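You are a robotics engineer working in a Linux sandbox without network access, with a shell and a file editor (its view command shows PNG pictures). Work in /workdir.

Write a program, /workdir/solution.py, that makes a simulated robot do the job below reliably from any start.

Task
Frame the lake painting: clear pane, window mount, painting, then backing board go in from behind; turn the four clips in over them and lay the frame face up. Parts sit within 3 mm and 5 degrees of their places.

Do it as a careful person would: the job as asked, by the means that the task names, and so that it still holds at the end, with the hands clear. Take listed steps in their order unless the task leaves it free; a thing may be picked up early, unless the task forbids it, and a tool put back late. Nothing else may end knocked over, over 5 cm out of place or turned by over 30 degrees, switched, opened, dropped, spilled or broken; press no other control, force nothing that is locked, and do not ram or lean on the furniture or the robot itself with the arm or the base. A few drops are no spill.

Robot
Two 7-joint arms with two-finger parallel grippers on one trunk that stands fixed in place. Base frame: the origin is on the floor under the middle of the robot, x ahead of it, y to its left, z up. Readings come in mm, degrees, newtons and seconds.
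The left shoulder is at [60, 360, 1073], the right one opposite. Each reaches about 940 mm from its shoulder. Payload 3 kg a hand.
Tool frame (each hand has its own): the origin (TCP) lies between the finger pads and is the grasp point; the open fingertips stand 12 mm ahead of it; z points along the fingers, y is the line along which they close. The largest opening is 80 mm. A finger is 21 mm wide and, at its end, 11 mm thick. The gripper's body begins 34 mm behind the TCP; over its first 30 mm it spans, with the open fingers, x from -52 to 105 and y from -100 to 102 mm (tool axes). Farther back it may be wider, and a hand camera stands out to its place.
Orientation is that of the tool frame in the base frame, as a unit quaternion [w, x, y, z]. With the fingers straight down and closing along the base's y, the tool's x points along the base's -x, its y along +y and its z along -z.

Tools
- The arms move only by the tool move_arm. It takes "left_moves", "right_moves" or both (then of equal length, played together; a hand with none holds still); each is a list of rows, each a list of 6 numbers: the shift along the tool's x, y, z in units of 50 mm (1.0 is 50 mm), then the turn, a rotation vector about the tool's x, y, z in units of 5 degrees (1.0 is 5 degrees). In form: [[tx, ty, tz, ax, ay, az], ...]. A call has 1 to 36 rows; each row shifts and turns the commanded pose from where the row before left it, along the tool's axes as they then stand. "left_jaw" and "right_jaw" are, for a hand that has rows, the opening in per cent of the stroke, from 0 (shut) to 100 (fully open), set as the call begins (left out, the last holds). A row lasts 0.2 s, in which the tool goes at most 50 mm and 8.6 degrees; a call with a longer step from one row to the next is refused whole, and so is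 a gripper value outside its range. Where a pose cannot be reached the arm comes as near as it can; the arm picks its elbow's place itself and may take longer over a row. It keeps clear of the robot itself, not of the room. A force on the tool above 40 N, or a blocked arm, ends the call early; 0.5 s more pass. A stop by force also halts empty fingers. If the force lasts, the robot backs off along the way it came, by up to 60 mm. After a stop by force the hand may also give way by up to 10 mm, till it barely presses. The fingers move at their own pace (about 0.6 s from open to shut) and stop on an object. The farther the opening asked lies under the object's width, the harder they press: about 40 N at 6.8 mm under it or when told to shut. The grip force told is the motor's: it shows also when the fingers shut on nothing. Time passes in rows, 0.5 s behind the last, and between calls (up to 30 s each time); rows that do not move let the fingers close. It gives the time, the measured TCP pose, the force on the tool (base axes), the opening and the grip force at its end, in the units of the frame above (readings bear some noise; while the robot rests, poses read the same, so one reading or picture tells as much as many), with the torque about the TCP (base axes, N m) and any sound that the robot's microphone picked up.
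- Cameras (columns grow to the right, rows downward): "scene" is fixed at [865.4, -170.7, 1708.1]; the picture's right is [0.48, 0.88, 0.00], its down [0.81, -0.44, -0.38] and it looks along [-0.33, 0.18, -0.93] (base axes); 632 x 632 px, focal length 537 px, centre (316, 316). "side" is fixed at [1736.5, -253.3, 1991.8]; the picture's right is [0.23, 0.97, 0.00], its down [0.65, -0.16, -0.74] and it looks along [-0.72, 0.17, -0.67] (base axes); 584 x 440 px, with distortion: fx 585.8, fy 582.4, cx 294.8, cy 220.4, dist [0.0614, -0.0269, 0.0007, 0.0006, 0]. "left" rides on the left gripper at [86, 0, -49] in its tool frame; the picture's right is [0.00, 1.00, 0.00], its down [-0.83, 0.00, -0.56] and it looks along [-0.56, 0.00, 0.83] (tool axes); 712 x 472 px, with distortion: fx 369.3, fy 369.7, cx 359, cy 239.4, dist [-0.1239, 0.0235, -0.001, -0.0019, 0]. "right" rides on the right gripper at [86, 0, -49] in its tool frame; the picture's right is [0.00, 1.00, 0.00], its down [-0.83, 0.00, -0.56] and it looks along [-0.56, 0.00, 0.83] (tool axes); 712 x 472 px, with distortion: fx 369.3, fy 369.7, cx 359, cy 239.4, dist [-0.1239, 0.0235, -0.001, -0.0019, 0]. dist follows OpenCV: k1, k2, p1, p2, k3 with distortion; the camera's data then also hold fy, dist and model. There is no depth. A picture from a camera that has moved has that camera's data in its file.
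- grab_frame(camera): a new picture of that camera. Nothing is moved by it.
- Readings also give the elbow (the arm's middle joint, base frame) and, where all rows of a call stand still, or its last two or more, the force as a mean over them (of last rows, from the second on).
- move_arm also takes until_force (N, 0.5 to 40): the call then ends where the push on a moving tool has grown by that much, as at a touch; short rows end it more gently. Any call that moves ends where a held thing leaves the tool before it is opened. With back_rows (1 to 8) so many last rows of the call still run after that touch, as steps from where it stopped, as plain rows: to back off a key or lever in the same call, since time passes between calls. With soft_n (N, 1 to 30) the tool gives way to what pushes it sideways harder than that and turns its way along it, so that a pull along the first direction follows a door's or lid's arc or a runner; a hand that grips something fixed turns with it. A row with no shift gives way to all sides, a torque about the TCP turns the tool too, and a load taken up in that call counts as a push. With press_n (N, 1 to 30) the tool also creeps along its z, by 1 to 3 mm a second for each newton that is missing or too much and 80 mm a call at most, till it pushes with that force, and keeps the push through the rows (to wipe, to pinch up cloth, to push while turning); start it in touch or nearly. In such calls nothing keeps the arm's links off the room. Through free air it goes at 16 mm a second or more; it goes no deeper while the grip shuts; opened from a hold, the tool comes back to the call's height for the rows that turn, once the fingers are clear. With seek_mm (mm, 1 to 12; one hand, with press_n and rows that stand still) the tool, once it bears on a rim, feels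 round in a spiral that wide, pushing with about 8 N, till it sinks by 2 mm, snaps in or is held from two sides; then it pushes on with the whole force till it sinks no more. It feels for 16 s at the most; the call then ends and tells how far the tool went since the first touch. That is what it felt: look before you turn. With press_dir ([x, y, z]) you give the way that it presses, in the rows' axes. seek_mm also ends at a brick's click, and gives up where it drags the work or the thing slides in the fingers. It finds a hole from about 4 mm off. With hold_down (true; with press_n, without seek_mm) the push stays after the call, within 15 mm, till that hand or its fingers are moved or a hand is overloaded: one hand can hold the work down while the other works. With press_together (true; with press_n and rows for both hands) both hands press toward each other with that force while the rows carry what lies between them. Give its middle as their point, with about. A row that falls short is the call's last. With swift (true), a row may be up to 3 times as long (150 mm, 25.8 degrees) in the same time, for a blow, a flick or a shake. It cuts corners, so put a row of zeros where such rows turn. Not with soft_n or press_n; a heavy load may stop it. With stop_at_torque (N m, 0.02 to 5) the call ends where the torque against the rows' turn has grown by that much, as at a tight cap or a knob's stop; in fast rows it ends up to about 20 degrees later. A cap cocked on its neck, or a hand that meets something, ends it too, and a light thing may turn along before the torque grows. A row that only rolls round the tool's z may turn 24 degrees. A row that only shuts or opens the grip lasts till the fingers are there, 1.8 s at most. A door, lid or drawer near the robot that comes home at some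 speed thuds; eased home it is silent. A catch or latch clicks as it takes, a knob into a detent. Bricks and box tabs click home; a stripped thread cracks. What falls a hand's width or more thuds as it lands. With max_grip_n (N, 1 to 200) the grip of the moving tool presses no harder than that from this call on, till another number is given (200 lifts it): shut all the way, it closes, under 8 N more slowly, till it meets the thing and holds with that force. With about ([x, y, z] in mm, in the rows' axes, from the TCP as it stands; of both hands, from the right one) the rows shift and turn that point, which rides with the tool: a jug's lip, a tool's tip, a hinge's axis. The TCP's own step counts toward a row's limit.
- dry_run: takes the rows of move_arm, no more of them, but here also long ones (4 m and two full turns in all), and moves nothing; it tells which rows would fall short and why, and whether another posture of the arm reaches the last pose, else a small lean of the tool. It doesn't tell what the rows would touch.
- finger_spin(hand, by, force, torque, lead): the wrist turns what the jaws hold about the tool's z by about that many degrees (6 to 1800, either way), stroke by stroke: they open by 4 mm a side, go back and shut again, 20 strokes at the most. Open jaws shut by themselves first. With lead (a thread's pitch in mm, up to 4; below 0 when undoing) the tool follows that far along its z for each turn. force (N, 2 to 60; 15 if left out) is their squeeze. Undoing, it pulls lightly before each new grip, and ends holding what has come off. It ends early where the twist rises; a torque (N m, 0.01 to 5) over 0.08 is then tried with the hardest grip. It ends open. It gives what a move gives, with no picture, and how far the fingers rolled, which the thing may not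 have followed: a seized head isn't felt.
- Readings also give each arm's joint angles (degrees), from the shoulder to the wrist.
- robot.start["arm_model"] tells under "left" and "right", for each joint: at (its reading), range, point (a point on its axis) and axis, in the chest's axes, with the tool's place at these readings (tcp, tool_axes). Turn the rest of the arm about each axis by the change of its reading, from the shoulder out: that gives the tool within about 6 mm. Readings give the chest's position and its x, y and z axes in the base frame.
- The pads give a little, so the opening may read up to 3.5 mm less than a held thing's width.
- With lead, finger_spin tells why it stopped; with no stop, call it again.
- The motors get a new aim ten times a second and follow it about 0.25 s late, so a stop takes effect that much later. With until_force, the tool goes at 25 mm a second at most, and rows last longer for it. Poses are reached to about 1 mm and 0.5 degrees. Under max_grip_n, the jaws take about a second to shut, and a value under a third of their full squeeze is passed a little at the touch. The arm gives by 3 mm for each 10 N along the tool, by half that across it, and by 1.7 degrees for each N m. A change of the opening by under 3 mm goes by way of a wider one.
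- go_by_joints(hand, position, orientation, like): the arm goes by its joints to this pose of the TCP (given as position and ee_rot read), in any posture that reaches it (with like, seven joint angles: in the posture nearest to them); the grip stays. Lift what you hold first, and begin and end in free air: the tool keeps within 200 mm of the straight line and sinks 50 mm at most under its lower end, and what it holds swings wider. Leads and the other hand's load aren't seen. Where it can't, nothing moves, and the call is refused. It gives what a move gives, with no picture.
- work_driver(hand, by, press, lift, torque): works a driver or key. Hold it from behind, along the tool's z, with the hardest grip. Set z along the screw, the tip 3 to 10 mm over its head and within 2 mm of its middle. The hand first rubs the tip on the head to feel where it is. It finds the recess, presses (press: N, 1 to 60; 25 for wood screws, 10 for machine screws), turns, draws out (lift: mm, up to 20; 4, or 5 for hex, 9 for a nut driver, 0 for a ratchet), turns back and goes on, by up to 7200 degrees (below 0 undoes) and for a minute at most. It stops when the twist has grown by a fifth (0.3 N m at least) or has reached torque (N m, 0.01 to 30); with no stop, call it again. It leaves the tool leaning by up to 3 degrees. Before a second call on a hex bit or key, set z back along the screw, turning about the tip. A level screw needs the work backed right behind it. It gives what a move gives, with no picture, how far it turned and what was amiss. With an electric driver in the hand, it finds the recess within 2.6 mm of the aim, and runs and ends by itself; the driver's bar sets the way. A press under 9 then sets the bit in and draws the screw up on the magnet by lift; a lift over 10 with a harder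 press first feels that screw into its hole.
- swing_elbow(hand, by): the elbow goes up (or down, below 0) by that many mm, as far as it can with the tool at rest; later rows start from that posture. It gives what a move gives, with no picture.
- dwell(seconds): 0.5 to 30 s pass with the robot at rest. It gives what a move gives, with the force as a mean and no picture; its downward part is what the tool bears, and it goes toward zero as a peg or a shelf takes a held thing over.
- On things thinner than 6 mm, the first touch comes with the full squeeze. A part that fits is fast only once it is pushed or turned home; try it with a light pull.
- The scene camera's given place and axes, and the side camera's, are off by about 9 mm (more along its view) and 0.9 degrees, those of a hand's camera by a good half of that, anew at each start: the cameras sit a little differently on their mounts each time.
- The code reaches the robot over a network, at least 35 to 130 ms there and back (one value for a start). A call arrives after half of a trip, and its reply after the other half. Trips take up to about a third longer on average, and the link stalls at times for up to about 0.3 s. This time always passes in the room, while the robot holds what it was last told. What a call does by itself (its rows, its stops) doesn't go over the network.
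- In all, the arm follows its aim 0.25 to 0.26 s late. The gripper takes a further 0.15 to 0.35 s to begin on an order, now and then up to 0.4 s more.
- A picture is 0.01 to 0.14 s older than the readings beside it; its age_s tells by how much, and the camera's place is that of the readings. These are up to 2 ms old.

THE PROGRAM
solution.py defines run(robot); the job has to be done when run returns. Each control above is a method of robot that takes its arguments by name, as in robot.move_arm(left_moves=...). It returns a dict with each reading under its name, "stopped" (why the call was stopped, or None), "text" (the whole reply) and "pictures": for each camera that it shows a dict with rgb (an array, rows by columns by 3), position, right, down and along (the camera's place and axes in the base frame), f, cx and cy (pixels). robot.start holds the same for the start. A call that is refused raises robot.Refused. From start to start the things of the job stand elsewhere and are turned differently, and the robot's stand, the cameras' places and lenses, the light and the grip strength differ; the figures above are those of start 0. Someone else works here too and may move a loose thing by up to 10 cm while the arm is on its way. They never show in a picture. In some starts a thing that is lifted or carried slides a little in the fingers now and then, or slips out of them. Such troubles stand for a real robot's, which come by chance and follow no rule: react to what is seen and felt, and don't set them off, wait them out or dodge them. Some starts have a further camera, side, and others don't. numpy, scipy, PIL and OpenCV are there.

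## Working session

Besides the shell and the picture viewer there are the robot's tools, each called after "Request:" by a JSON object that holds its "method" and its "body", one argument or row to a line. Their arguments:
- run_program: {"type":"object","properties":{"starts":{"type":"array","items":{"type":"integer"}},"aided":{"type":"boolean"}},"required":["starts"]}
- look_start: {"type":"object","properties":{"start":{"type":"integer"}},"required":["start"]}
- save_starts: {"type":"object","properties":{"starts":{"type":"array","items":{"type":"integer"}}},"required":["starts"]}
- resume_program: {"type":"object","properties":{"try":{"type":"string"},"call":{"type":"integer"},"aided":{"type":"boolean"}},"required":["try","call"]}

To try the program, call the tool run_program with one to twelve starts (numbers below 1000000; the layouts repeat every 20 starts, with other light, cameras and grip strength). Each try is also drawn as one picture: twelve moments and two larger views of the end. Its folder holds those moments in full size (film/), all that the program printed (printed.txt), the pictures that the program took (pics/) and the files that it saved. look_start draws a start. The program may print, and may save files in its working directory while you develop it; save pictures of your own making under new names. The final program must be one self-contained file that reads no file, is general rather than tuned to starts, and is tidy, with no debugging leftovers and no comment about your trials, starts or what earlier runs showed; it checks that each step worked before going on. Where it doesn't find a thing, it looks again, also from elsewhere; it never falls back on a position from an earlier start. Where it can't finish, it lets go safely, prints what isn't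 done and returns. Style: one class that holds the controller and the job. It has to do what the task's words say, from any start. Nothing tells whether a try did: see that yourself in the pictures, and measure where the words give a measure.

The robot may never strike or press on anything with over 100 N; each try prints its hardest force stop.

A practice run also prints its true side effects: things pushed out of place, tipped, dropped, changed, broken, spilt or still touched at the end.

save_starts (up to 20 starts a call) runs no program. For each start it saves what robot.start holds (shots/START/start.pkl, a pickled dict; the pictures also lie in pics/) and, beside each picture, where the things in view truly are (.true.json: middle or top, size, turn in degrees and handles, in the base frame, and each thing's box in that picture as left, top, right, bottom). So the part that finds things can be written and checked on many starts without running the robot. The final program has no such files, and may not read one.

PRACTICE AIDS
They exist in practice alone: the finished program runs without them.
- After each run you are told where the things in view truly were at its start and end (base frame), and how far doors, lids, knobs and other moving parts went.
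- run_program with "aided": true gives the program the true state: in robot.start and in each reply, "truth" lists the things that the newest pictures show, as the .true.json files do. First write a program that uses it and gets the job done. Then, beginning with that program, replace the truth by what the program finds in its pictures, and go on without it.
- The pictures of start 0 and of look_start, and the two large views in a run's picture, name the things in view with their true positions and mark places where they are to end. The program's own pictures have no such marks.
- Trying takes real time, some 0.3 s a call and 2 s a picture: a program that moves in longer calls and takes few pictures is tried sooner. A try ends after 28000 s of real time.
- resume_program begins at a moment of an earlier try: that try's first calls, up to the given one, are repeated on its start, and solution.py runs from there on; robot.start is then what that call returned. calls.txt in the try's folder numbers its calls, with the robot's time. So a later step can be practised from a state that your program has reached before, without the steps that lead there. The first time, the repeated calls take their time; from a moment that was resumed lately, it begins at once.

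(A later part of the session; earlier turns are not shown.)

```bash
cd /workdir && cat src/c_see.py src/d_find.py
```

```text
    # ---- Pictures ----

    def snap(self, camera):
        """A picture, with its camera's pose and a mask of what the robot itself does not hide."""
        self.call("dwell", seconds=0.5)
        return self.view(camera, self.robot.grab_frame(camera=camera)["pictures"][camera])

    def view(self, camera, picture):
        pose = shift(*picture["position"])
        pose[:3, :3] = Rotation.from_matrix(np.transpose([picture[k] for k in ("right", "down", "along")])).as_matrix()
        view = dict(picture, camera=camera, told=pose, rgb=np.asarray(picture["rgb"], np.float32))
        view["free"] = free = np.zeros(view["rgb"].shape[:2], np.uint8)
        free[3:-3, 3:-3] = 1
        for hand in HANDS:
            if hand == camera:
                for side in (-1, 1):
                    for corners in ([(x, y, z) for x in (-13, 13) for y in (-4, 15) for z in (-10, 14)],
                                    [(x, y, z) for x in (-13, 13) for y, z in ((2, -36), (32, -36), (17, 2), (2, 2))]):
                        corners = np.array(corners) * [1, side, 1] + [0, side * self.gap(hand) / 2, 0]
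                        pixels, _ = self.project(view, place(self.tool(hand), corners))
                        cv2.fillConvexPoly(free, cv2.convexHull(pixels.astype(np.int32)), 0)
                continue
            middles, radii = self.balls(hand, self.joints(hand)[None])
            pixels, seen = self.project(view, middles[0])
            sizes = view["f"] * radii / np.linalg.norm(middles[0] - pose[:3, 3], axis=1)
            for pixel, size in zip(pixels[seen], sizes[seen]):
                cv2.circle(free, (int(pixel[0]), int(pixel[1])), int(size) + 3, 0, -1)
        return view

    def camera(self, view):
        return view["told"] @ self.mounts.get(view["camera"], np.eye(4))

    def project(self, view, points):
        local = place(inverse(self.camera(view)), points)
        depth = np.maximum(local[..., 2], 1)
        x, y = np.clip(local[..., 0] / depth, -3, 3), np.clip(local[..., 1] / depth, -3, 3)
        k1, k2, p1, p2, k3 = view.get("dist", np.zeros(5))
        r2 = x * x + y * y
        radial = 1 + r2 * (k1 + r2 * (k2 + r2 * k3))
        column = view["f"] * (x * radial + 2 * p1 * x * y + p2 * (r2 + 2 * x * x)) + view["cx"]
        row = view.get("fy", view["f"]) * (y * radial + p1 * (r2 + 2 * y * y) + 2 * p2 * x * y) + view["cy"]
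        return np.stack([column, row], -1), (local[..., 2] > 1) & (r2 < 3)

    def sample(self, view, points):
        """Colours at a two-dimensional array of points, and which of them are in sight."""
        pixels, seen = self.project(view, points)
        pixels = pixels.astype(np.float32)
        colours = cv2.remap(view["rgb"], pixels, None, cv2.INTER_LINEAR)
        return colours, seen & (cv2.remap(view["free"], pixels, None, cv2.INTER_NEAREST) > 0)

    def flatten(self, view, pose, half, pitch):
        """The picture as it lies on a pose's x-y plane; columns follow x and rows follow y."""
        x, y = np.meshgrid(*(np.arange(-int(h / pitch), int(h / pitch) + 1) * pitch for h in half))
        return self.sample(view, place(pose, np.dstack([x, y, np.zeros_like(x)])))

    def grey(self, colours):
        """The table's colour, taken from the less red ones of some colours."""
        ratio = (colours[:, 0] + 2) / (colours[:, 2] + 2)
        return np.median(colours[ratio <= np.percentile(ratio, 45)], 0) + 2

    def woodiness(self, colours, seen):
        """How much redder than the table's grey each colour is, in units of the table's brightness."""
        grey = self.grey(colours[seen])
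        return (colours[..., 0] - grey[0] / grey[2] * colours[..., 2]) / (grey[1] + 3)

    def search(self, view, pose, half, reach, angles, pitch, wood=None):
        """The pose, in the given one's plane, of the rectangle that shows best, and its score from 0 to 1.

        With wood (low, high) its inside has to be woodier than its outside; without, any kind of edge counts.
        """
        span = np.hypot(*half) + reach + 6 * pitch
        colours, seen = self.flatten(view, pose, (span, span), pitch)
        if seen.mean() < 0.05:
            return pose, 0.0
        if wood:
            image = np.clip((self.woodiness(colours, seen) - wood[0]) / (wood[1] - wood[0]), 0, 1).astype(np.float32)
        else:
            image = np.log(colours + 15)
        centre, steps, width = len(seen) // 2, int(reach / pitch), 2 if wood else 1
        seen = cv2.erode(seen.astype(np.uint8), np.ones((2 * width + 1,) * 2))
        window = np.arange(-steps, steps + 1) + centre
        outside = np.hypot(*np.meshgrid(window - centre, window - centre)) > steps
        best = (0.0, pose)
        for angle in angles:
            warp = cv2.getRotationMatrix2D((centre, centre), float(angle), 1)
            turned = cv2.warpAffine(image, warp, seen.shape)
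            visible = cv2.warpAffine(seen, warp, seen.shape, flags=cv2.INTER_NEAREST)
            score = np.zeros(outside.shape)
            for axis in (0, 1):
                across, mask = (turned, visible) if axis else (turned.swapaxes(0, 1), visible.T)
                slope = np.roll(across, -width, 0) - np.roll(across, width, 0)
                slope = cv2.blur(slope * (mask if wood else mask[..., None]), (int(16 / pitch) | 1, 2 * width - 1))
                if not wood:
                    slope = cv2.blur(np.sqrt(cv2.transform(slope * slope, np.ones((1, 3)))), (1, 3))
                    slope = slope / (slope + 0.12)
                for side in (-1, 1):
                    proof = np.clip(-side * slope, 0, 0.7) / 0.7 if wood else slope
                    proof = cv2.blur(proof[window + side * round(half[axis] / pitch)], (int(2 * half[1 - axis] / pitch) | 1, 1))
                    proof = np.sqrt(np.maximum(proof[:, window], 0))
                    score += (proof if axis else proof.T) / 4
            score[outside] = 0
            row, column = np.unravel_index(score.argmax(), score.shape)
            if score[row, column] > best[0]:
                best = (score[row, column], pose @ turn("z", angle) @ shift((column - steps) * pitch, (row - steps) * pitch))
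        return best[1], best[0]

    def trace(self, view, pose, half, span, depth=None, glass=False):
        """Points on a rectangle's edges in its own plane: rows of axis, side, place along, offset outwards, weight.

        With a depth it is the top of a wooden thing that high, whose flanks may show. Else it is a sheet, whose
        edges show as steps in colour or, if it is glass, as bright lines.
        """
        eye = place(inverse(pose), self.camera(view)[:3, 3])
        offsets = np.arange(-span - 4, span + 4.1, 0.2)
        sides = []
        for axis, side in itertools.product((0, 1), (-1, 1)):
            flank = depth * max(0, side * eye[axis] - half[axis]) / (eye[2] + depth) if depth else 0
            pieces = int(half[1 - axis] / 7)
            along = np.linspace(3 - half[1 - axis], half[1 - axis] - 3, pieces * 10)
            points = np.zeros((len(along), len(offsets), 3))
            points[..., axis] = side * (half[axis] + flank + offsets)
            points[..., 1 - axis] = along[:, None]
            colours, seen = self.sample(view, place(pose, points))
            sides += [(axis, side, along[k:k + 10].mean(), flank, colours[k:k + 10].mean(0))
                      for k in range(0, len(along), 10) if seen[k:k + 10].all()]
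        if len(sides) < 6:
            return np.zeros((0, 5))
        axis, side, along, flank, profiles = map(np.array, zip(*sides))
        pixel = np.linalg.norm(eye) / view["f"] / 0.2
        if depth:
            wood = self.woodiness(profiles, np.ones(profiles.shape[:2], bool))
            wood[flank > 2] *= (np.median(profiles[..., 0]) + 10) / (profiles[flank > 2][..., 0] + 10)
            strength = -gaussian_filter1d(wood, 0.9 * pixel, axis=1, order=1) * pixel / 0.022
        elif glass:
            width = 0.8 * pixel + 2
            strength = -gaussian_filter1d(np.log(profiles[..., 1] + 15), width, axis=1, order=2) * width ** 2 / 0.012
        else:
            slope = gaussian_filter1d(np.log(profiles + 15), 0.5 * pixel, axis=1, order=1) * pixel
            strength = gaussian_filter1d(np.linalg.norm(slope, axis=2), 1.2 * pixel, axis=1) / 0.02
        peaks = np.where(abs(offsets) <= span, strength, 0).argmax(1)
        height = strength[np.arange(len(peaks)), peaks]
        clear = (height > 1) & (abs(offsets[peaks]) < span - 0.3)
        return np.column_stack([axis, side, along, offsets[peaks], np.where(flank > 0.7, 0.4, 1) * clear])

    def fit(self, view, pose, half, spans, depth=None, glass=False):
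        """Refines a rectangle's pose. Gives the pose, the edge points that agree with it, and their share.

        A held sheet may sag a little. The height is in doubt to a camera that is not calibrated, and once the
        frame may lie on its clips.
        """
        sure = view["camera"] in self.mounts and not self.clips_turned
        firmness = np.array([0.01, 0.01, 0.01, 1.0 if sure else 0.003, 1e9 if depth else 0.4])
        total = np.zeros(5)
        for span in spans:
            measured, eye = pose, place(inverse(pose), self.camera(view)[:3, 3])
            axis, side, along, offset, weight = self.trace(view, pose, half, span, depth, glass).T
            if weight.sum() < 5:
                return pose, np.zeros((0, 6)), 0.0
            across = side * (np.where(axis, half[1], half[0]) + offset)
            x, y = np.where(axis, along, across), np.where(axis, across, along)
            parallax = (across - np.where(axis, eye[1], eye[0])) / eye[2]
            terms = side[:, None] * np.column_stack(
                [1 - axis, axis, np.where(axis, x, -y) / 100, parallax, parallax * (y - half[1]) / 100])
            rest, scale = offset, 1.5 * span
            for _ in range(14):
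                trust = weight / (1 + (rest / scale) ** 2) ** 2
                normal = terms.T @ (terms * trust[:, None]) + np.diag(firmness)
                change = np.linalg.solve(normal, terms.T @ (offset * trust) - firmness * total)
                rest, scale = offset - terms @ change, max(0.8, 0.75 * scale)
            total += change
            twist, sag = np.degrees(change[[2, 4]] / 100)
            pose = pose @ shift(*change[[0, 1, 3]]) @ turn("z", twist) @ shift(y=half[1]) @ turn("x", sag) @ shift(y=-half[1])
        agree = (weight > 0) & (abs(rest) < 1.2)
        found = np.column_stack([place(measured, np.column_stack([x, y, 0 * x])), axis, side, weight])[agree]
        both_ways = min(np.count_nonzero(found[:, 3] == k) for k in (0, 1)) >= 2
        return pose, found, agree.mean() * both_ways

    # ---- Finding the things ----

    def viewpoints(self, spot, eyes, pan=0):
        """Tool poses, and their costs, that show a spot from places in its axes; the first place is preferred."""
        ways, costs = [], []
        for (rank, eye), roll in itertools.product(enumerate(eyes), ROLLS):
            camera = shift(*eye)
            camera[:3, :3] = Rotation.align_vectors([eye], [UP])[0].as_matrix()
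            ways.append([spot @ camera @ turn("z", roll) @ turn("x", 176) @ turn("y", pan) @ inverse(CAMERA)])
            costs.append(8.0 * rank)
        return ways, np.array(costs)

    def aim(self, hand, spot, eyes, shunned=(), pan=0):
        """A picture of a spot, with the camera rolled otherwise than in the shunned ways if that can be."""
        self.retire(OTHER[hand])
        ways, costs = self.viewpoints(spot, eyes, pan)
        rolls = np.resize(ROLLS, len(ways))
        costs += sum(60 * np.maximum(0, np.cos(np.radians(rolls - roll))) ** 2 for roll in shunned)
        index = self.reach(ways, costs, [hand])[1]
        self.open(hand)
        return dict(self.snap(hand), roll=rolls[index])

    def overhead(self, hand, spot, height):
        """Places above a spot, and from there on more and more towards the hand's shoulder."""
        towards = place(inverse(spot), self.arms[hand]["points"][0]) * [1, 1, 0]
        towards /= np.linalg.norm(towards)
        return [towards * distance + UP * height for distance in (0, 50, 110, 190)]

    def hide(self, view, corners):
        pixels, _ = self.project(view, corners)
        cv2.fillConvexPoly(view["free"], cv2.convexHull(pixels.astype(np.int32)), 0)

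    def grounded(self, pose):
        return shift(*pose[:2, 3], self.table) @ turn("z", yaw(pose))

    def sight_frame(self, view, guess, reach=130):
        """The frame's pose near a guess and points on its edges, or None."""
        top, _ = self.search(view, guess @ shift(z=FRAME_HEIGHT), FRAME, reach, range(-90, 90, 3), 3, (0.1, 0.4))
        top, edges, share = self.fit(view, top, FRAME, (7, 4, 2.5), FRAME_HEIGHT)
        self.note("frame", view["camera"], top[:3, 3], round(yaw(top), 2), len(edges), round(share, 2), show=(view, top, FRAME, edges))  # DEV
        return (self.grounded(top), edges) if share > 0.6 else None

    def sight_block(self, view, guess, reach=130):
        """A block's pose near a guess, and whether its edges bear that out; None if nothing like it shows."""
        view = dict(view, free=view["free"].copy())
        self.hide(view, place(self.frame, box(*(FRAME + 4), FRAME_HEIGHT)))
        roughs = [self.search(view, guess @ shift(z=BLOCK_HEIGHT), BLOCK, reach, range(-90, 90, 3), 3, (low, low + 0.4))
                  for low in (0.55, 0.3, 0.1)]
        fits = [self.fit(view, top @ shift(y=y), BLOCK, (7, 4, 2.5), BLOCK_HEIGHT)
                for top, _ in roughs for y in (0, -SLOT, SLOT)]
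        fitted, edges, share = max(fits, key=lambda fit: fit[2] * len(fit[1]))
        top, score = roughs[0]
        self.note("block", view["camera"], fitted[:3, 3], round(yaw(fitted), 2), round(score, 2), len(edges), round(share, 2), show=(view, fitted, BLOCK, edges))  # DEV
        if share < 0.6 and score < 0.2:
            return None
        block = self.grounded(top if share < 0.6 else fitted)
        return block @ turn("z", 180 * (block[:3, 1] @ self.frame[:3, 1] < 0)), share > 0.78

    def survey(self):
        """Finds the frame roughly: through the fixed camera, or else from high up through the hands'."""
        ahead = shift(600, 0, self.table) @ turn("z", -90)
        for hand in ("scene", *HANDS):
            for idle in HANDS:
                self.retire(idle)
            view = self.snap(hand) if hand == "scene" else self.aim(hand, ahead, self.overhead(hand, ahead, 560))
            found = self.sight_frame(view, ahead, 450)
            if found:
                self.frame = found[0]
                return
        raise RuntimeError("the frame is nowhere to be seen")

    def find_frame(self, hand, eyes=None, shunned=(), pan=0):
        """Measures the frame's pose from close by. Gives the picture, with the points on the frame's edges."""
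        for attempt in range(4):
            spot = self.frame @ shift(z=FRAME_HEIGHT)
            view = self.aim(hand, spot, eyes or self.overhead(hand, spot, 250 + 40 * attempt), shunned, pan)
            found = self.sight_frame(view, self.frame)
            if found:
                moved = apart(found[0], self.frame)[0]
                self.frame, view["edges"] = found
                if moved < 45:
                    return view
            else:
                self.survey()
        raise RuntimeError("the frame cannot be made out from close by")

    def adjust(self, hand, views, height_known):
        """Fits the camera's mount and the frame's pose to several pictures. Tells how well they agree, in mm."""
        edges = np.vstack([view["edges"] for view in views])
        axis, side, weight = edges[:, 3].astype(int), edges[:, 4], edges[:, 5]
        told = np.concatenate([[view["told"]] * len(view["edges"]) for view in views])
        rays = np.vstack([place(inverse(self.camera(view)), view["edges"][:, :3]) for view in views])

        def unpack(values):
            return shift(*values[:3]) @ turn("xyz", values[3:6]), self.frame @ shift(*values[6:9]) @ turn("z", values[9])

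        def misses(values):
            mount, frame = unpack(values)
            cameras = inverse(frame) @ told @ mount
            eyes, ways = cameras[:, :3, 3], (cameras[:, :3, :3] @ rays[..., None])[..., 0]
            points = eyes + ways * ((FRAME_HEIGHT - eyes[:, 2]) / ways[:, 2])[:, None]
            outwards = side * points[np.arange(len(points)), axis] - FRAME[axis] - values[10]
            beliefs = np.r_[values[:3] / 20, values[3:6] / 2, values[8] * (20 if height_known else 0.01), values[10] * 3]
            return np.r_[outwards * weight, beliefs]

        result = least_squares(misses, np.zeros(11), loss="soft_l1", f_scale=0.4)
        self.mounts[hand], self.frame = unpack(result.x)
        self.table = self.frame[2, 3]
        self.note("adjust", hand, result.x, self.frame[:3, 3], yaw(self.frame), np.percentile(abs(result.fun[:len(edges)]), [50, 85]))  # DEV
        return np.percentile(abs(result.fun[:len(edges)]), 85)

    def calibrate(self, hand):
        """Learns how the hand's camera really sits, from pictures of the frame taken all round."""
        stations = (((0, 0, 400), 0), ((-110, 0, 290), 24), ((110, 0, 290), -24), ((0, -90, 300), 26), ((0, 0, 280), -24))
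        for _ in range(3):
            views = []
            for eye, pan in stations:
                eyes = [np.add(eye, offset) for offset in self.overhead(hand, self.frame, 0)]
                views.append(self.find_frame(hand, eyes, [view["roll"] for view in views], pan))
            if self.adjust(hand, views, False) < 1.5 and self.refit(hand, views, False) < 0.7:
                return views, self.frame
            del self.mounts[hand]
        raise RuntimeError(f"the {hand} camera's pictures do not agree")

    def refit(self, hand, views, height_known):
        for view in views:
            view["edges"] = self.fit(view, self.frame @ shift(z=FRAME_HEIGHT), FRAME, (2.5,), FRAME_HEIGHT)[1]
        return self.adjust(hand, views, height_known)

    def find_block(self, hand):
        """Measures the pose of the block on the hand's side of the frame."""
        beside = self.frame @ shift(-250 if hand == "left" else 250)
        guess, height = self.blocks.get(hand, beside), 340 if hand in self.blocks else 460
        for attempt in range(6):
            spot = guess @ shift(0, 15, BLOCK_HEIGHT)
            found = self.sight_block(self.aim(hand, spot, self.overhead(hand, spot, height)), guess, height / 2.5)
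            if found is None:
                guess, height = beside @ shift(*self.random.uniform(-100, 100, 2)), 520
            elif found[1] and height < 400 and apart(found[0], guess)[0] < 40:
                self.blocks[hand] = found[0]
                return
            else:
                guess, height = found[0] @ shift(y=self.random.uniform(-6, 6) * attempt), 340
        raise RuntimeError(f"no block is to be seen to the {hand} of the frame")

    def likeness(self, view, hand, side):
        """How much the top of what stands in a slot looks like each of the sheets. The pane shows as nothing."""
        block = self.blocks[hand]
        around, seen = self.flatten(view, block @ shift(y=-30), (130, 60), 3)
        grey = self.grey(around[seen])
        top = block @ shift(0, side * SLOT, SLOT_FLOOR) @ turn("x", 90 - SLOT_LEAN) @ shift(y=2 * SHEET[1])
        rim, field = (colours[seen] / grey for colours, seen in
                      (self.flatten(view, top @ shift(y=-depth), (60, half), 2) for depth, half in ((10, 4), (24, 8))))
        if min(len(rim), len(field)) < 50:
            return np.zeros(4)
        sky = np.mean(field[:, 2] > 1.15 * field[:, 0])
        red, green, blue = np.median(rim, 0)
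        plain = np.mean(abs(np.log(rim / (red, green, blue) + 1e-3)).max(1) < 0.15)
        brown, card = plain * (red > 1.8 * blue), plain * (1.05 < red / blue < 1.8) * min(1, green / 1.3)
        self.note("likeness", hand, side, np.median(rim, 0), np.median(field, 0), card, sky, brown)  # DEV
        return np.array([0.3, card * (1 - sky), min(1, 2 * sky), brown]) * (1.1 if side > 0 else 1)

    def find_sheets(self):
        """Finds the two blocks, and which sheet stands in which slot."""
        slots = list(itertools.product(HANDS[::-1], (-1, 1)))
        eyes = [(0, -190, 210), (-90, -170, 220), (90, -170, 220), (0, -130, 260)]
        for attempt in range(3):
            scores = []
            for hand in HANDS[::-1]:
                self.find_block(hand)
                view = self.aim(hand, self.blocks[hand] @ shift(z=90), eyes[attempt:])
                self.note("front", hand, show=(view, self.blocks[hand] @ shift(z=22), BLOCK, np.zeros((0, 3))))  # DEV
                scores += [self.likeness(view, hand, side) for side in (-1, 1)]
            scores = np.array(scores)
            order = max(itertools.permutations(range(4)), key=lambda order: scores[order, range(4)].sum())
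            if scores[order, range(4)].min() > 0.25:
                self.slots = {name: slots[index] for name, index in zip(SHEETS, order)}
                self.sorted = True
                self.note("slots", self.slots)  # DEV
                return
        raise RuntimeError("the four sheets cannot be told apart")

    def fingertips(self, spots, hand):
        """Brings shut fingers over the first of some spots of the frame. Gives the hand, and its poses at the spots."""
        leans = [(0, 0), (-20, 0), (20, 0), (0, 15), (0, -15), (-32, 0)]
        stances = [fingers_down(spin) @ turn("yx", lean) for spin in range(0, 360, 30) for lean in leans]
        costs = [350 * (1 - stance[2, 2] ** 2) for stance in stances]
        ways = []
        for stance in stances:
            tip = place(stance, box(10.5, TIP_THICKNESS, TIP))[:, 2].min()
            way = [shift(*spot - UP * tip) @ stance for spot in place(self.frame, spots)]
            ways.append([shift(z=60) @ way[0], *way, shift(z=60) @ way[-1]])
        hand, index = self.try_reach(ways, costs, [hand]) or self.reach(ways, costs)
        self.go(hand, shift(z=22) @ ways[index][1], jaw=0)
        return hand, ways[index][1:-1]

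    def probe(self, spot, hand):
        """Feels how far the surface lies above a spot of the frame."""
        hand, (touching,) = self.fingertips([spot], hand)
        felt = self.feel(hand, shift(z=-5) @ touching, 3.5, 2.5)
        height = self.tool(hand)[2, 3] - touching[2, 3] if felt else -np.inf
        self.note("probe", hand, height, self.readings[hand + "_contact_force"])  # DEV
        self.go(hand, shift(z=60) @ touching)
        return height

    def take_bearings(self):
        """Finds the frame, the sheets, the table's height and how the cameras sit."""
        self.survey()
        calibrations = {hand: self.calibrate(hand) for hand in HANDS}
        self.find_sheets()
        for _ in range(3):
            rise = self.probe((-35, -PIVOTS[1], FRAME_HEIGHT), "left")
            if abs(rise) < 3:
                break
            self.find_frame("left")
        else:
            raise RuntimeError("the frame is not felt where it is seen")
        table, latest = self.table + rise, self.frame
        for hand, (views, frame) in calibrations.items():
            self.frame = shift(z=table - frame[2, 3]) @ frame
            self.refit(hand, views, True)
        self.table, self.frame = table, shift(z=table - latest[2, 3]) @ latest
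        self.blocks = {hand: shift(z=table - block[2, 3]) @ block for hand, block in self.blocks.items()}
```

```bash
cd /workdir && cat src/f_clips.py src/g_flip.py src/h_run.py dev/rec.py dev/sumry.py
```

```text
    # ---- The clips ----

    def clip(self, name, angle=0.0):
        """A clip's pose on its pivot, x along its tongue, when that is an angle short of pointing inwards."""
        x, y = CLIPS[name]
        return self.frame @ shift(*PIVOTS * (x, y), FRAME_HEIGHT) @ turn("z", np.degrees(np.arctan2(-y, -x)) - angle)

    def clip_angle(self, view, name):
        """How far a clip still has to turn, by where its brass tongue shows; None if it does not show."""
        angles = np.arange(-180, 180, 1.0)
        spots = [(x, y, 1) for y in (-2.5, -1, 1, 2.5, -7, -5.5, 5.5, 7) for x in np.arange(10, 15.1)]
        colours, seen = self.sample(view, np.array([place(self.clip(name, angle), spots) for angle in angles]))
        brass = (colours @ (-1, 2, -1)) / (colours.sum(-1) + 20) + (colours[..., 1] + 5) / (colours[..., 0] + 5)
        contrast = gaussian_filter1d(brass[:, :24].mean(1) - brass[:, 24:].mean(1), 4, mode="wrap") * seen.all(1)
        self.note("clip", name, angles[contrast.argmax()], float(contrast.max()), seen.mean())  # DEV
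        return angles[contrast.argmax()] if contrast.max() > 0.06 and seen.mean() > 0.95 else None

    def read_clips(self, hand):
        """Measures the frame's pose and the angles of its clips."""
        angles, rolls = {}, []
        for _ in range(4):
            view = self.find_frame(hand, shunned=rolls)
            rolls.append(view["roll"])
            for name in CLIPS:
                if angles.get(name) is None:
                    angles[name] = self.clip_angle(view, name)
            if None not in angles.values():
                return angles
        raise RuntimeError("not all the clips can be seen")

    def lead_clip(self, poses):
        """Grips a clip by its fin and leads it through some poses. Gives the hand, or None if none can."""
        grips = list(itertools.product((0, 180), (0, -12, 12, -24, 24), (0, -5, 5)))
        ways = []
        for flip, tilt, lean in grips:
            stance = fingers_down(flip) @ turn("yx", (tilt, lean))
            tip = place(stance, box(10.5, TIP_THICKNESS + 8, TIP))[:, 2].min()
            way = [pose @ shift(z=3.2 - tip) @ stance for pose in poses]
            ways.append([shift(z=45) @ way[0], *way, shift(z=45) @ way[-1]])
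        choice = self.try_reach(ways, [1.5 * abs(tilt) + 5 * abs(lean) for _, tilt, lean in grips])
        if choice is None:
            return None
        hand, way = choice[0], ways[choice[1]]
        self.go(hand, shift(z=12) @ way[1], jaw=17)
        if not self.feel(hand, way[1], 4, 3):
            self.home_in(hand, way[1], within=(0.5, 0.5, 0.6))
            self.grip(hand, 0, max_grip_n=14)
            self.note("fin", hand, grips[choice[1]], self.gap(hand))  # DEV
            if self.holds(hand, 1.5, 6):
                self.move(hand, *way[2:-1], step=10, angle=6)
            self.grip(hand, 13, max_grip_n=200)
        self.lift(hand, 45)
        return hand

    def turn_clips(self):
        """Turns the clips in one by one, until all four are seen to point inwards."""
        hand = "left"
        for _ in range(10):
            angles = {name: angle for name, angle in self.read_clips(hand).items() if abs(angle) > 7}
            if not angles:
                self.clips_turned = True
                return
            for name, angle in angles.items():
                used = self.lead_clip([self.clip(name, angle * k) for k in np.linspace(1, 0, 5)])
                if used:
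                    break
            else:
                used = self.pull_to_edge(hand)
            hand = used
        raise RuntimeError("the clips do not all turn in")

    # ---- Turning the frame over ----

    def find_edge(self, hand):
        """Finds the table's near edge as the line where its grey gives way to the wooden floor."""
        rolls = []
        for _ in range(3):
            spot = self.frame @ shift(y=-80)
            view = self.aim(hand, spot, [np.add(eye, (0, 50, 0)) for eye in self.overhead(hand, spot, 380)], rolls)
            rolls.append(view["roll"])
            self.hide(view, place(self.frame, box(*FRAME + 3, FRAME_HEIGHT)))
            for block in self.blocks.values():
                self.hide(view, place(block, box(*BLOCK + 3, BLOCK_HEIGHT)))
            best = (0.0, None)
            for angle in np.arange(-30, 30.1, 0.5):
                area = self.frame @ turn("z", angle) @ shift(y=-150)
                colours, seen = self.flatten(view, area, (180, 150), 1.5)
                wood = cv2.blur(self.woodiness(colours, seen), (5, 1))
                steps = np.clip(wood[:-4] - wood[4:], 0, 0.25) * (seen[:-4] & seen[4:] & (wood[4:] < 0.15))
                scores = gaussian_filter1d(steps.mean(1), 1.5) / 0.25
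                if scores.max() > best[0]:
                    best = (scores.max(), area @ shift(y=1.5 * (scores.argmax() + 2) - 150))
            self.note("edge", best[0], (inverse(self.frame) @ best[1])[1, 3], yaw(best[1]), show=(view, best[1], (180, 0), np.zeros((0, 3))))  # DEV
            if best[0] > 0.2:
                self.edge = best[1]
                return
        raise RuntimeError("the table's edge cannot be seen")

    def overhang(self):
        """How far the middle of the frame's near side stands out over the table's edge."""
        return -place(inverse(self.edge) @ self.frame, (0, -FRAME[1], 0))[1]

    def pull_to_edge(self, hand):
        """Draws the frame by its near clip till it stands out over the table's edge. Gives the hand that did it."""
        if self.edge is None:
            self.find_edge(hand)
        fin = self.clip("near", self.read_clips(hand)["near"])
        pull = shift(*self.frame[:3, 1] * (self.overhang() - OVERHANG))
        hand = self.lead_clip([fin, pull @ fin])
        if hand is None:
            raise RuntimeError("no hand can draw the frame to the table's edge")
        self.frame = pull @ self.frame
        return hand

    def flip_way(self, offset, flip, pitch, spin, depth):
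        """The legs of the way that scoops the frame up, spins it while it hangs and lets it down face up.

        Beside them, the frame's pose when it lies again, under its middle.
        """
        length, half = 2 * FRAME[1], FRAME_HEIGHT / 2
        hinge = self.frame @ shift(y=FRAME[1])
        scoop = [self.cradle(hinge, length, 0, pitch, self.pinch(offset, 0, flip, inset, 19)) for inset in (-45, DEEP)]
        scoop += [self.cradle(hinge, length, pitch * k, pitch, self.pinch(offset, 0, flip, DEEP, 25 + (half - 25) * k))
                  for k in np.linspace(0, 1, 6)]
        grip = self.pinch(offset, 0, flip, DEEP, half)
        rear = [self.cradle(hinge, length, angle, angle, grip) for angle in np.linspace(pitch, 62, 6)]

        lying = self.frame @ shift(y=self.overhang() + 24)
        lying = lying @ turn("z", yaw(inverse(lying) @ self.edge))
        axis = lying @ shift(y=depth - 24 - FRAME[1])
        hang = [axis @ turn("z", spin * k) @ self.cradle(shift(0, -half, 35), length, 90, 90, grip)
                for k in np.linspace(0, 1, 13)]

        toe, slope = PIVOTS[1] + 8, np.radians(pitch)
        lowest = (TIP + DEEP) * np.sin(slope) + TIP_THICKNESS * np.cos(slope) + 2.5 - FIN_HEIGHT
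        land = []
        for angle in np.r_[np.linspace(58, pitch, 6), np.linspace(pitch, np.degrees(lowest / length), 7)[1:]]:
            skew = np.radians(max(0, pitch - angle))
            across = FRAME_HEIGHT / np.cos(skew) + (TIP + DEEP) * np.tan(skew)
            hinge = lying @ shift(y=toe) @ turn("x", -angle) @ shift(z=FIN_HEIGHT) @ turn("x", angle)
            land.append(self.cradle(hinge, toe + FRAME[1], angle, max(angle, pitch),
                                    self.pinch(-offset, 0, 180 - flip, DEEP, across / 2)))
        leave = [shift(*lying[:3, :3] @ step) @ land[-1] for step in ((0, 1, 3), (0, -22, 3), (0, -50, 50))]
        return scoop, rear, [shift(z=30) @ rear[-1], *hang, shift(z=25) @ land[0]], land, leave, lying

    def scoop_up(self, hand, scoop):
        """Brings the lower finger under the frame's near side, raises that side and grips it. Tells whether it holds."""
        self.open(hand, 50)
        self.home_in(hand, scoop[0], within=(1, 1, 1))
        top = self.frame @ shift(z=FRAME_HEIGHT); view = self.snap(hand); f, e, s = self.fit(view, top, FRAME, (4, 2.5), FRAME_HEIGHT); self.note("check", apart(f, top), s, show=(view, f, FRAME, e))  # DEV
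        if self.feel(hand, scoop[1], 4, 5):
            self.move(hand, scoop[0])
            return False
        self.home_in(hand, scoop[1], within=(1, 0.8, 1))
        self.go(hand, *scoop[2:], step=8)
        self.grip(hand, 0)
        self.note("frame gripped", self.gap(hand), self.readings[hand + "_grasp_force"], self.readings[hand + "_contact_force"])  # DEV
        if self.holds(hand, FRAME_HEIGHT - 4, FRAME_HEIGHT + 2):
            return True
        self.open(hand, 50)
        self.move(hand, *scoop[::-1], step=8)
        return False

    def lay_down(self, hand, land, leave):
        """Sets the held frame on its lower edge and lets it down in a light grip. Tells whether it was held till then."""
        self.feel(hand, land[0], 2, 2)
        early = self.tool(hand)[2, 3] - land[0][2, 3]
        self.note("landed", early)  # DEV
        steep = [shift(z=early * (1 - k / 6)) @ pose for k, pose in enumerate(land[:6])]
        if not (self.holds(hand) and self.carry(hand, *steep, step=12, angle=4)):
            return False
        self.move(hand, *land[6:], step=8, max_grip_n=14)
        self.note("low", self.gap(hand), self.readings[hand + "_grasp_force"])  # DEV
        if not self.holds(hand):
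            return False
        self.move(hand, leave[0], jaw=self.gap(hand) + 7, max_grip_n=200)
        self.move(hand, leave[1], step=2.5)
        self.move(hand, leave[2])
        return True

    def flip(self):
        """Turns the frame over once. Gives the hand that did it."""
        options = list(itertools.product((-20, 20), (0, 180), (22, 30, 40), (-180, 180), (140, 80)))
        plans = [self.flip_way(*option) for option in options]
        ways = [[*scoop[:2], scoop[-1], rear[-1], *swing[1::3], land[0], land[5], land[-1], leave[-1]]
                for scoop, rear, swing, land, leave, _ in plans]
        hand, index = self.reach(ways, [pitch - depth / 6 for _, _, pitch, _, depth in options], but="frame")
        scoop, rear, swing, land, leave, lying = plans[index]
        self.note("flip", hand, options[index], self.overhang())  # DEV
        if not self.scoop_up(hand, scoop):
            return hand
        if (self.carry(hand, *rear, step=12, angle=4) and self.carry(hand, *swing, step=20, angle=6)
                and self.lay_down(hand, land, leave)):
            self.frame = lying
        else:
            self.note("slipped frame"); self.snap(hand); self.snap("scene")  # DEV
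            self.open(hand, 40)
            self.move(hand, self.tool(hand) @ shift(z=-50), step=10)
            self.lift(hand, 60)
        return hand

    def shows_painting(self, view):
        """Whether the painting's blue sky shows in the frame's window."""
        around, seen = self.flatten(view, self.frame, (FRAME[0] + 40, FRAME[1] + 40), 4)
        window, inside = self.flatten(view, self.frame @ shift(z=FRAME_HEIGHT), (60, 38), 2)
        window = window[inside] / self.grey(around[seen])
        self.note("blue", np.mean(window[:, 2] > 1.08 * window[:, 0]), np.mean(window[:, 0] > 1.8 * window[:, 2]))  # DEV
        return np.mean(window[:, 2] > 1.08 * window[:, 0]) > 0.08

    def turn_over(self):
        """Lays the frame face up, and looks whether it does lie so."""
        hand = "left"
        if self.edge is None:
            self.find_edge(hand)
        for _ in range(8):
            if self.shows_painting(self.find_frame(hand)):
                self.face_up = True
                return
            hand = self.flip() if abs(self.overhang() - OVERHANG) < 5 else self.pull_to_edge(hand)
        raise RuntimeError("the frame does not come to lie face up")


    # ---- The job ----

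    def left_to_do(self):
        steps = [f"the {name} is not in the frame" for name in SHEETS if name not in self.seated]
        steps += ["the clips are not all turned in"] * (not self.clips_turned)
        return steps + ["the frame does not lie face up"] * (not self.face_up)

    def let_go(self, hand):
        """Sets down whatever the hand holds, opens it and takes it up."""
        if self.gap(hand) < FRAME_HEIGHT + 8 and self.readings[hand + "_grasp_force"] > 5 and self.gap(hand) > 0.35:
            self.feel(hand, shift(z=self.table + 35 - self.tool(hand)[2, 3]) @ self.tool(hand), 3, 5)
            self.grip(hand, self.gap(hand) + 20)
            self.move(hand, self.tool(hand) @ shift(z=-40), step=8)
        self.lift(hand, max(0, self.table + 220 - self.tool(hand)[2, 3]))

    def run(self):
        try:
            self.take_bearings()
            for name in SHEETS:
                self.insert(name)
            self.turn_clips()
            self.turn_over()
            for hand in HANDS:
                self.retire(hand)
        except (RuntimeError, self.robot.Refused) as trouble:
            print(f"Stopped: {trouble}.")
            self.note(_traceback.format_exc())  # DEV
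            for hand in HANDS:
                self.let_go(hand)
        print("Not done: " + "; ".join(self.left_to_do()) + "." if self.left_to_do() else "The painting is framed.")


def run(robot):
    Framer(robot).run()


# ---------------- development recorder (not part of the final program) ----------------
import pickle as _pickle, time as _time, traceback as _traceback
np.set_printoptions(precision=2, suppress=True, linewidth=200)
_LOG, _NOTES, _SHOWS = [], [], []


def _note(self, *a, show=None):
    line = f"[{len(_LOG)} t={self.readings.get('clock', 0):.0f}] " + " ".join(f"{x:.2f}" if isinstance(x, float) else str(x) for x in a)
    if show is not None:
        line += f" #{len(_SHOWS)}"
        view, pose, half, edges = show
        k = 1.5
        im = view['rgb'][..., ::-1] * (0.6 + 0.4 * view['free'][..., None])
        im = cv2.resize(im.astype(np.uint8), None, fx=k, fy=k, interpolation=cv2.INTER_CUBIC)
        c = np.array([(-1, -1), (1, -1), (1, 1), (-1, 1)]) * half
        for P, col, r in ((place(pose, np.c_[c, np.zeros(4)]), (0, 0, 255), 40), (np.asarray(edges)[:, :3], (0, 255, 0), 20)):
            if len(P):
                px, ok = self.project(view, P)
                for p in px[ok]:
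                    cv2.circle(im, tuple(np.round(((p + .5) * k - .5) * 16).astype(int).tolist()), r, col, -1, cv2.LINE_AA, 4)
        cv2.putText(im, f"#{len(_SHOWS)} call {len(_LOG)} {a[0]}", (5, 25), 0, 0.9, (0, 255, 255), 2)
        _SHOWS.append(cv2.imencode('.jpg', im, [1, 90])[1])
    _NOTES.append(line)


Framer.note = _note


class _Rec:
    def __init__(s, robot):
        s.r, s.start, s.Refused = robot, robot.start, robot.Refused

    def __getattr__(s, name):
        f = getattr(s.r, name)

        def g(**kw):
            try:
                o = f(**kw)
            except s.r.Refused as e:
                _LOG.append((name, kw, str(e)))
                _NOTES.append(f"[{len(_LOG)}] REFUSED {name} {str(e)[:200]}")
                raise
            _LOG.append((name, kw, o))
            if o.get('stopped'):
                _NOTES.append(f"[{len(_LOG)}]    stop {name}: {str(o['stopped'])[:110]}")
            return o
        return g


_run = run


def run(robot):
    try:
        _run(_Rec(robot))
    except Exception:
        _NOTES.append(_traceback.format_exc())
        print(_NOTES[-1][-600:])
    finally:
        _pickle.dump(dict(start=dict(robot.start), log=_LOG), open('rec.pkl', 'wb'))
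        _pickle.dump(_SHOWS, open('shows.pkl', 'wb'))
        open('notes.txt', 'w').write("\n".join(_NOTES) + "\n")
import math,sys,glob,re
for d in sorted(glob.glob('runs/%s_*'%sys.argv[1])):
    L=open(d+'/notes.txt').read().splitlines(); out=[]
    for l in L:
        t=l.split('] ',1)[-1].strip()
        if t.startswith('picked'): g=eval(re.search(r'\(.*\)',t)[0]); out.append('|'+t.split()[1][:4]+' '+t.split()[2][0]+('t%d'%g[1] if g[1] else '')+' b%d '%g[-1]+t.split()[-2][:3])
        elif t.startswith('lifted'): out.append('>'+t.split()[1][:3])
        elif t.startswith('sheet'):
            v=[float(x) for x in re.findall(r'-?\d+\.?\d*',t)[:6]]
            if max(map(abs,v[:2]))>2.6 or abs(v[2])>1.2 or v[5]<0.6: a=math.radians(v[2]); px,py=g[0],63.5-g[-1]; out.append('S(%.0f %.0f %.0f° %.2f)'%(v[0]+px*math.cos(a)-py*math.sin(a)-px,v[1]+px*math.sin(a)+py*math.cos(a)-py,v[2],v[5]))
        elif t.startswith('probe'):
            v=float(t.split()[2])
            if abs(v)>0.7: out.append('P%.1f'%v)
        elif t.startswith(('landed','low ','flip ')): out.append(' '.join(t.split()[:2]) if t[0]=='l' else t)
        elif t.startswith(('slipped','RuntimeError','REFUSED','dry')): out.append(t[:60])
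    print(d[5:],' '.join(out))
```

```bash
cd /workdir && for r in 017 018 019 020; do python3 dev/sumry.py $r 2>&1 | cut -c1-330; done; ls runs | tr '\n' ' '
```

```text
017_start20 |clea p b180 1.0 P3.0 P3.0 RuntimeError: the window mount cannot be gripped
017_start21 |clea p b180 1.4 RuntimeError: no arm has a free way to where it is needed
017_start22 |clea p b180 1.1 RuntimeError: the left hand did not get where it was sent (s
017_start24 |clea p b180 1.0 P3.0 P3.0 |wind m b0 1.0 P3.0 P3.0 |pain l b180 1.1 P3.0 P3.0 |back bt26 b0 2.1 P3.0 P3.0 flip left (20, 180, 22, -180, 140) 28.62 landed 1.03 low 22.60
017_start27 |clea p b180 0.8 S(6 -1 2° 0.93) |wind m b180 1.1 |pain l b180 1.2 |back b b180 2.2 flip left (-20, 180, 22, -180, 140) 25.14 landed 2.63 low 22.20
017_start36 |clea p b180 1.1 RuntimeError: the window mount cannot be gripped
018_start21 |clea p b180 1.4 >1.4 |wind m b0 1.3 >1.3 |pain l b180 1.4 >1.4 S(25 -6 9° 0.97) |back b b0 2.5 >2.5 S(1 -1 -3° 0.93) flip right (20, 0, 22, -180, 140) 28.30 landed 3.33 low 21.60
018_start22 |clea p b180 1.1 >1.1 |wind m b180 0.9 >0.9 |pain l b180 0.9 >0.9 |back b b180 2.3 >2.3 S(9 -2 3° 0.97) flip left (-20, 180, 22, -180, 140) 29.91 landed 10.53 low 20.30
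018_start23 |clea p b180 1.1 >1.1 |wind m b180 1.0 >1.0 |pain l b180 1.1 >1.1 |back b b180 2.1 >2.1 flip left (-20, 0, 30, 180, 140) 24.54 landed 5.13 low 22.70
018_start25 RuntimeError: the four sheets cannot be told apart
018_start26 P-0.8 |clea p b180 1.3 >1.3 S(-1 -3 0° 1.00) |wind m b180 1.0 >1.0 |pain l b180 1.0 >1.0 |back b b180 2.4 >2.4 flip left (-20, 180, 22, -180, 140) 26.58 landed 0.93 low 22.90
018_start28 P-0.7 |clea p b180 1.4 >1.4 S(9 -3 3° 0.94) |wind m b180 1.4 >1.4 |pain l b180 1.5 >1.5 |back b b180 2.2 >2.2 flip left (20, 180, 30, -180, 140) 27.61 landed 12.23 low 20.60
018_start29 |clea p b180 1.5 >1.5 |wind m b180 1.0 >1.0 |pain l b180 1.5 >1.5 |back b b180 2.3 >2.3 S(9 -3 3° 0.94) flip left (-20, 0, 22, 180, 140) 27.02 landed 0.73 low 22.30
018_start30 |clea p b180 1.5 >1.5 |wind m b180 1.0 >1.0 |pain l b180 1.3 >1.3 |back b b180 2.0 >2.0 S(7 -2 3° 0.94) flip left (20, 180, 22, -180, 140) 26.65 landed 2.33 low 22.30
018_start31 |clea p b180 1.1 >1.1 |wind m b180 0.9 >0.9 |pain l b180 0.9 >0.4 RuntimeError: the left hand did not get where it was sent (N
018_start32 |clea p b180 1.3 >1.3 |wind m b0 1.2 >1.2 S(2 -3 -3° 1.00) |pain l b180 1.4 >1.4 |back bt13 b0 2.0 >2.0 flip left (-20, 180, 30, -180, 140) 28.10 landed 5.03 low 23.00
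018_start34 |clea p b180 0.9 >0.9 |wind m b180 1.3 >1.3 |pain l b180 1.0 >1.0 |back b b180 2.2 >2.2 flip left (-20, 180, 22, -180, 140) 27.51 landed 1.33 low 22.60
018_start35 |clea p b180 1.4 >1.3 |wind m b180 1.0 >1.0 |pain l b180 1.0 >1.0 |back b b180 2.2 >2.2 flip left (-20, 180, 22, -180, 140) 28.60 landed 1.53 low 22.30
019_start40 P-0.8 |clea p b180 1.3 >1.3 |wind m b180 1.4 >1.4 |pain l b180 1.1 >1.1 |back b b0 2.4 >2.4 flip left (20, 180, 22, -180, 140) 28.86 landed 1.53 low 22.50
019_start41 |clea p b180 1.3 >1.3 |wind m b0 1.2 >1.2 |pain l b180 1.2 >1.2 |back b b0 2.4 >2.4 flip left (-20, 180, 22, 180, 140) 28.68 landed 5.13 low 21.60
019_start42 |clea p b180 1.0 >1.0 S(0 -3 0° 1.00) |wind m b180 0.8 >0.8 |pain l b180 0.8 >0.8 |back b b180 2.3 >2.3 flip left (-20, 180, 22, -180, 140) 28.73 landed 2.43 low 22.00
019_start43 |clea p b180 0.9 >0.9 S(-3 -5 -1° 0.59) S(3 2 2° 0.79) |wind m b180 1.1 >1.1 |pain l b180 1.1 >1.0 S(31 -14 10° 0.60) S(31 -14 10° 0.41) S(32 -14 10° 0.59) S(31 -14 10° 0.60) S(31 -14 10° 0.53) RuntimeError: the painting does not go into the rebate
019_start44 RuntimeError: no block is to be seen to the left of the fram
019_start45 |clea p b180 1.4 >1.4 |wind m b180 1.5 >1.5 |pain r b0 1.0 >1.0 |back bt-13 b180 2.4 >2.4 flip left (20, 180, 22, -180, 140) 28.49 landed 3.83 low 22.10
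019_start46 |clea p b180 1.2 >1.2 S(10 -4 3° 1.00) |wind m b180 1.0 >1.0 S(35 -7 13° 1.00) |pain l b180 1.3 >1.3 |back b b180 2.6 >2.6 flip left (-20, 180, 22, -180, 140) 27.84 landed 1.13 low 22.40
019_start47 P-0.7 |clea p b180 1.4 >1.4 |wind m b180 1.3 >1.3 |pain l b180 1.4 >1.4 |back b b180 2.2 >2.2 S(6 -1 2° 0.97) flip left (-20, 180, 22, -180, 140) 26.35 landed 1.23 low 22.80
019_start48 |clea p b180 1.2 >1.2 |wind m b180 0.8 >0.8 |pain l b180 1.2 >1.2 S(8 -1 3° 0.97) |back b b180 2.4 >2.4 flip left (20, 180, 22, -180, 140) 27.61 landed 2.33 low 21.70
019_start49 |clea p b180 1.4 >1.4 |wind m b180 1.2 >1.2 |pain l b180 1.3 >1.3 S(9 -3 3° 0.70) |back b b180 2.1 >2.1 flip left (-20, 180, 22, -180, 140) 28.01 landed 1.13 low 22.70
019_start50 P-0.8 |clea p b180 1.4 >1.4 |wind m b180 1.1 >1.1 |pain l b180 1.0 >1.0 S(24 -7 8° 0.89) |back b b0 2.3 >2.3 flip left (-20, 180, 22, -180, 140) 27.43 landed 1.73 low 22.10
019_start51 P-0.8 |clea p b180 1.6 >1.6 S(11 -3 3° 1.00) |wind m b180 1.2 >1.2 |pain l b180 1.5 >1.0 slipped late P-1.6 P-1.6 P-1.9 P-2.0 RuntimeError: the painting does not lie in the rebate
020_start43 |clea p b17 1.2 >1.2 |wind m b17 1.3 >1.3 |pain l b17 0.9 >0.9 |back b b25 2.3 >2.3 flip left (-20, 180, 40, -180, 140) 29.98 slipped frame REFUSED go_by_joints it found no way there; nothing moved RuntimeError: no hand can draw the frame to the table's edge
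020_start44 |clea p b17 1.5 >1.5 |wind m b17 1.7 >1.7 |pain l b25 1.4 >1.4 P5.6 P5.5 P5.0 P5.0 RuntimeError: no hand can take the backing board to the fram
020_start51 |clea p b17 1.6 >1.6 |wind m b17 1.4 >1.4 |pain l b17 1.6 >1.6 |back b b17 3.0 >3.0 flip left (-20, 180, 22, -180, 140) 27.13 landed 1.33 low 22.90
020_start52 |clea p b17 1.1 >1.1 S(2 -25 30° 0.93) RuntimeError: the left hand did not get where it was sent (N
020_start53 |clea p b17 1.7 >1.7 |wind m b17 1.5 >1.5 |pain l b17 1.4 >1.4 |back b b17 2.5 >2.5 flip left (-20, 0, 30, 180, 140) 28.16 landed 6.13 low 21.90
020_start54 |clea p b17 1.2 >1.2 |wind m b17 1.3 >1.3 |pain l b17 1.4 >1.4 |back b b25 2.3 >2.3 flip left (-20, 180, 22, -180, 140) 27.58 landed 1.73 low 21.90
020_start55 |clea p b17 1.2 >1.2 |wind m b17 1.3 >1.3 |pain l b17 1.6 >1.6 |back b b25 2.6 >2.6 flip left (-20, 180, 22, -180, 140) 28.03 landed 2.03 low 22.00
020_start56 |clea p b17 1.3 >1.3 |wind m b17 1.5 >1.5 |pain l b25 1.6 >1.6 |back b b25 2.8 >2.8 flip right (20, 0, 30, 180, 140) 27.50 landed 4.93 low 23.20
020_start57 |clea p b17 1.7 >1.7 |wind m b17 1.3 >1.3 |pain l b17 1.3 >1.3 |back b b25 2.5 >2.5 flip left (-20, 180, 22, -180, 140) 26.67 landed 1.93 low 21.80
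020_start58 |clea p b17 1.5 >1.5 |wind m b17 1.3 >1.3 |pain l b17 1.2 >1.2 |back b b25 2.2 >2.2 flip left (-20, 180, 40, -180, 140) 28.41 landed 11.33 low 10.70
020_start59 |clea p b17 1.3 >1.3 |wind m b17 1.3 >1.2 |pain l b17 1.4 >1.4 |back b b25 2.4 >2.4 flip left (20, 180, 22, -180, 140) 26.26 landed 0.43 low 22.50
020_start61 |clea p b17 1.1 >1.1 |wind m b17 1.3 >1.3 P7.5 P7.8 |pain l b25 1.3 >1.3 |back b b25 2.5 >2.5 flip right (20, 0, 22, -180, 140) 29.02 landed 2.63 low 21.90
002_start0 003_start0 004_start0 005_start0 006_start0 007_start0 008_start0 009_start0 010_start0 010_start1 010_start13 011_start13 012_start13 013_start13 014_start13 015_start13 016_start13 017_start20 017_start21 017_start22 017_start24 017_start27 017_start36 018_start21 018_start22 018_start23 018_start25 018_start26 018_start28 018_start29 018_start30 018_start31 018_start32 018_start34 018_start35 019_start40 019_start41 019_start42 019_start43 019_start44 019_start45 019_start46 019_start47 019_start48 019_start49 019_start50 019_start51 020_start43 020_start44 020_start51 020_start52 020_start53 020_start54 020_start55 020_start56 020_start57 020_start58 020_start59 020_start61 
```

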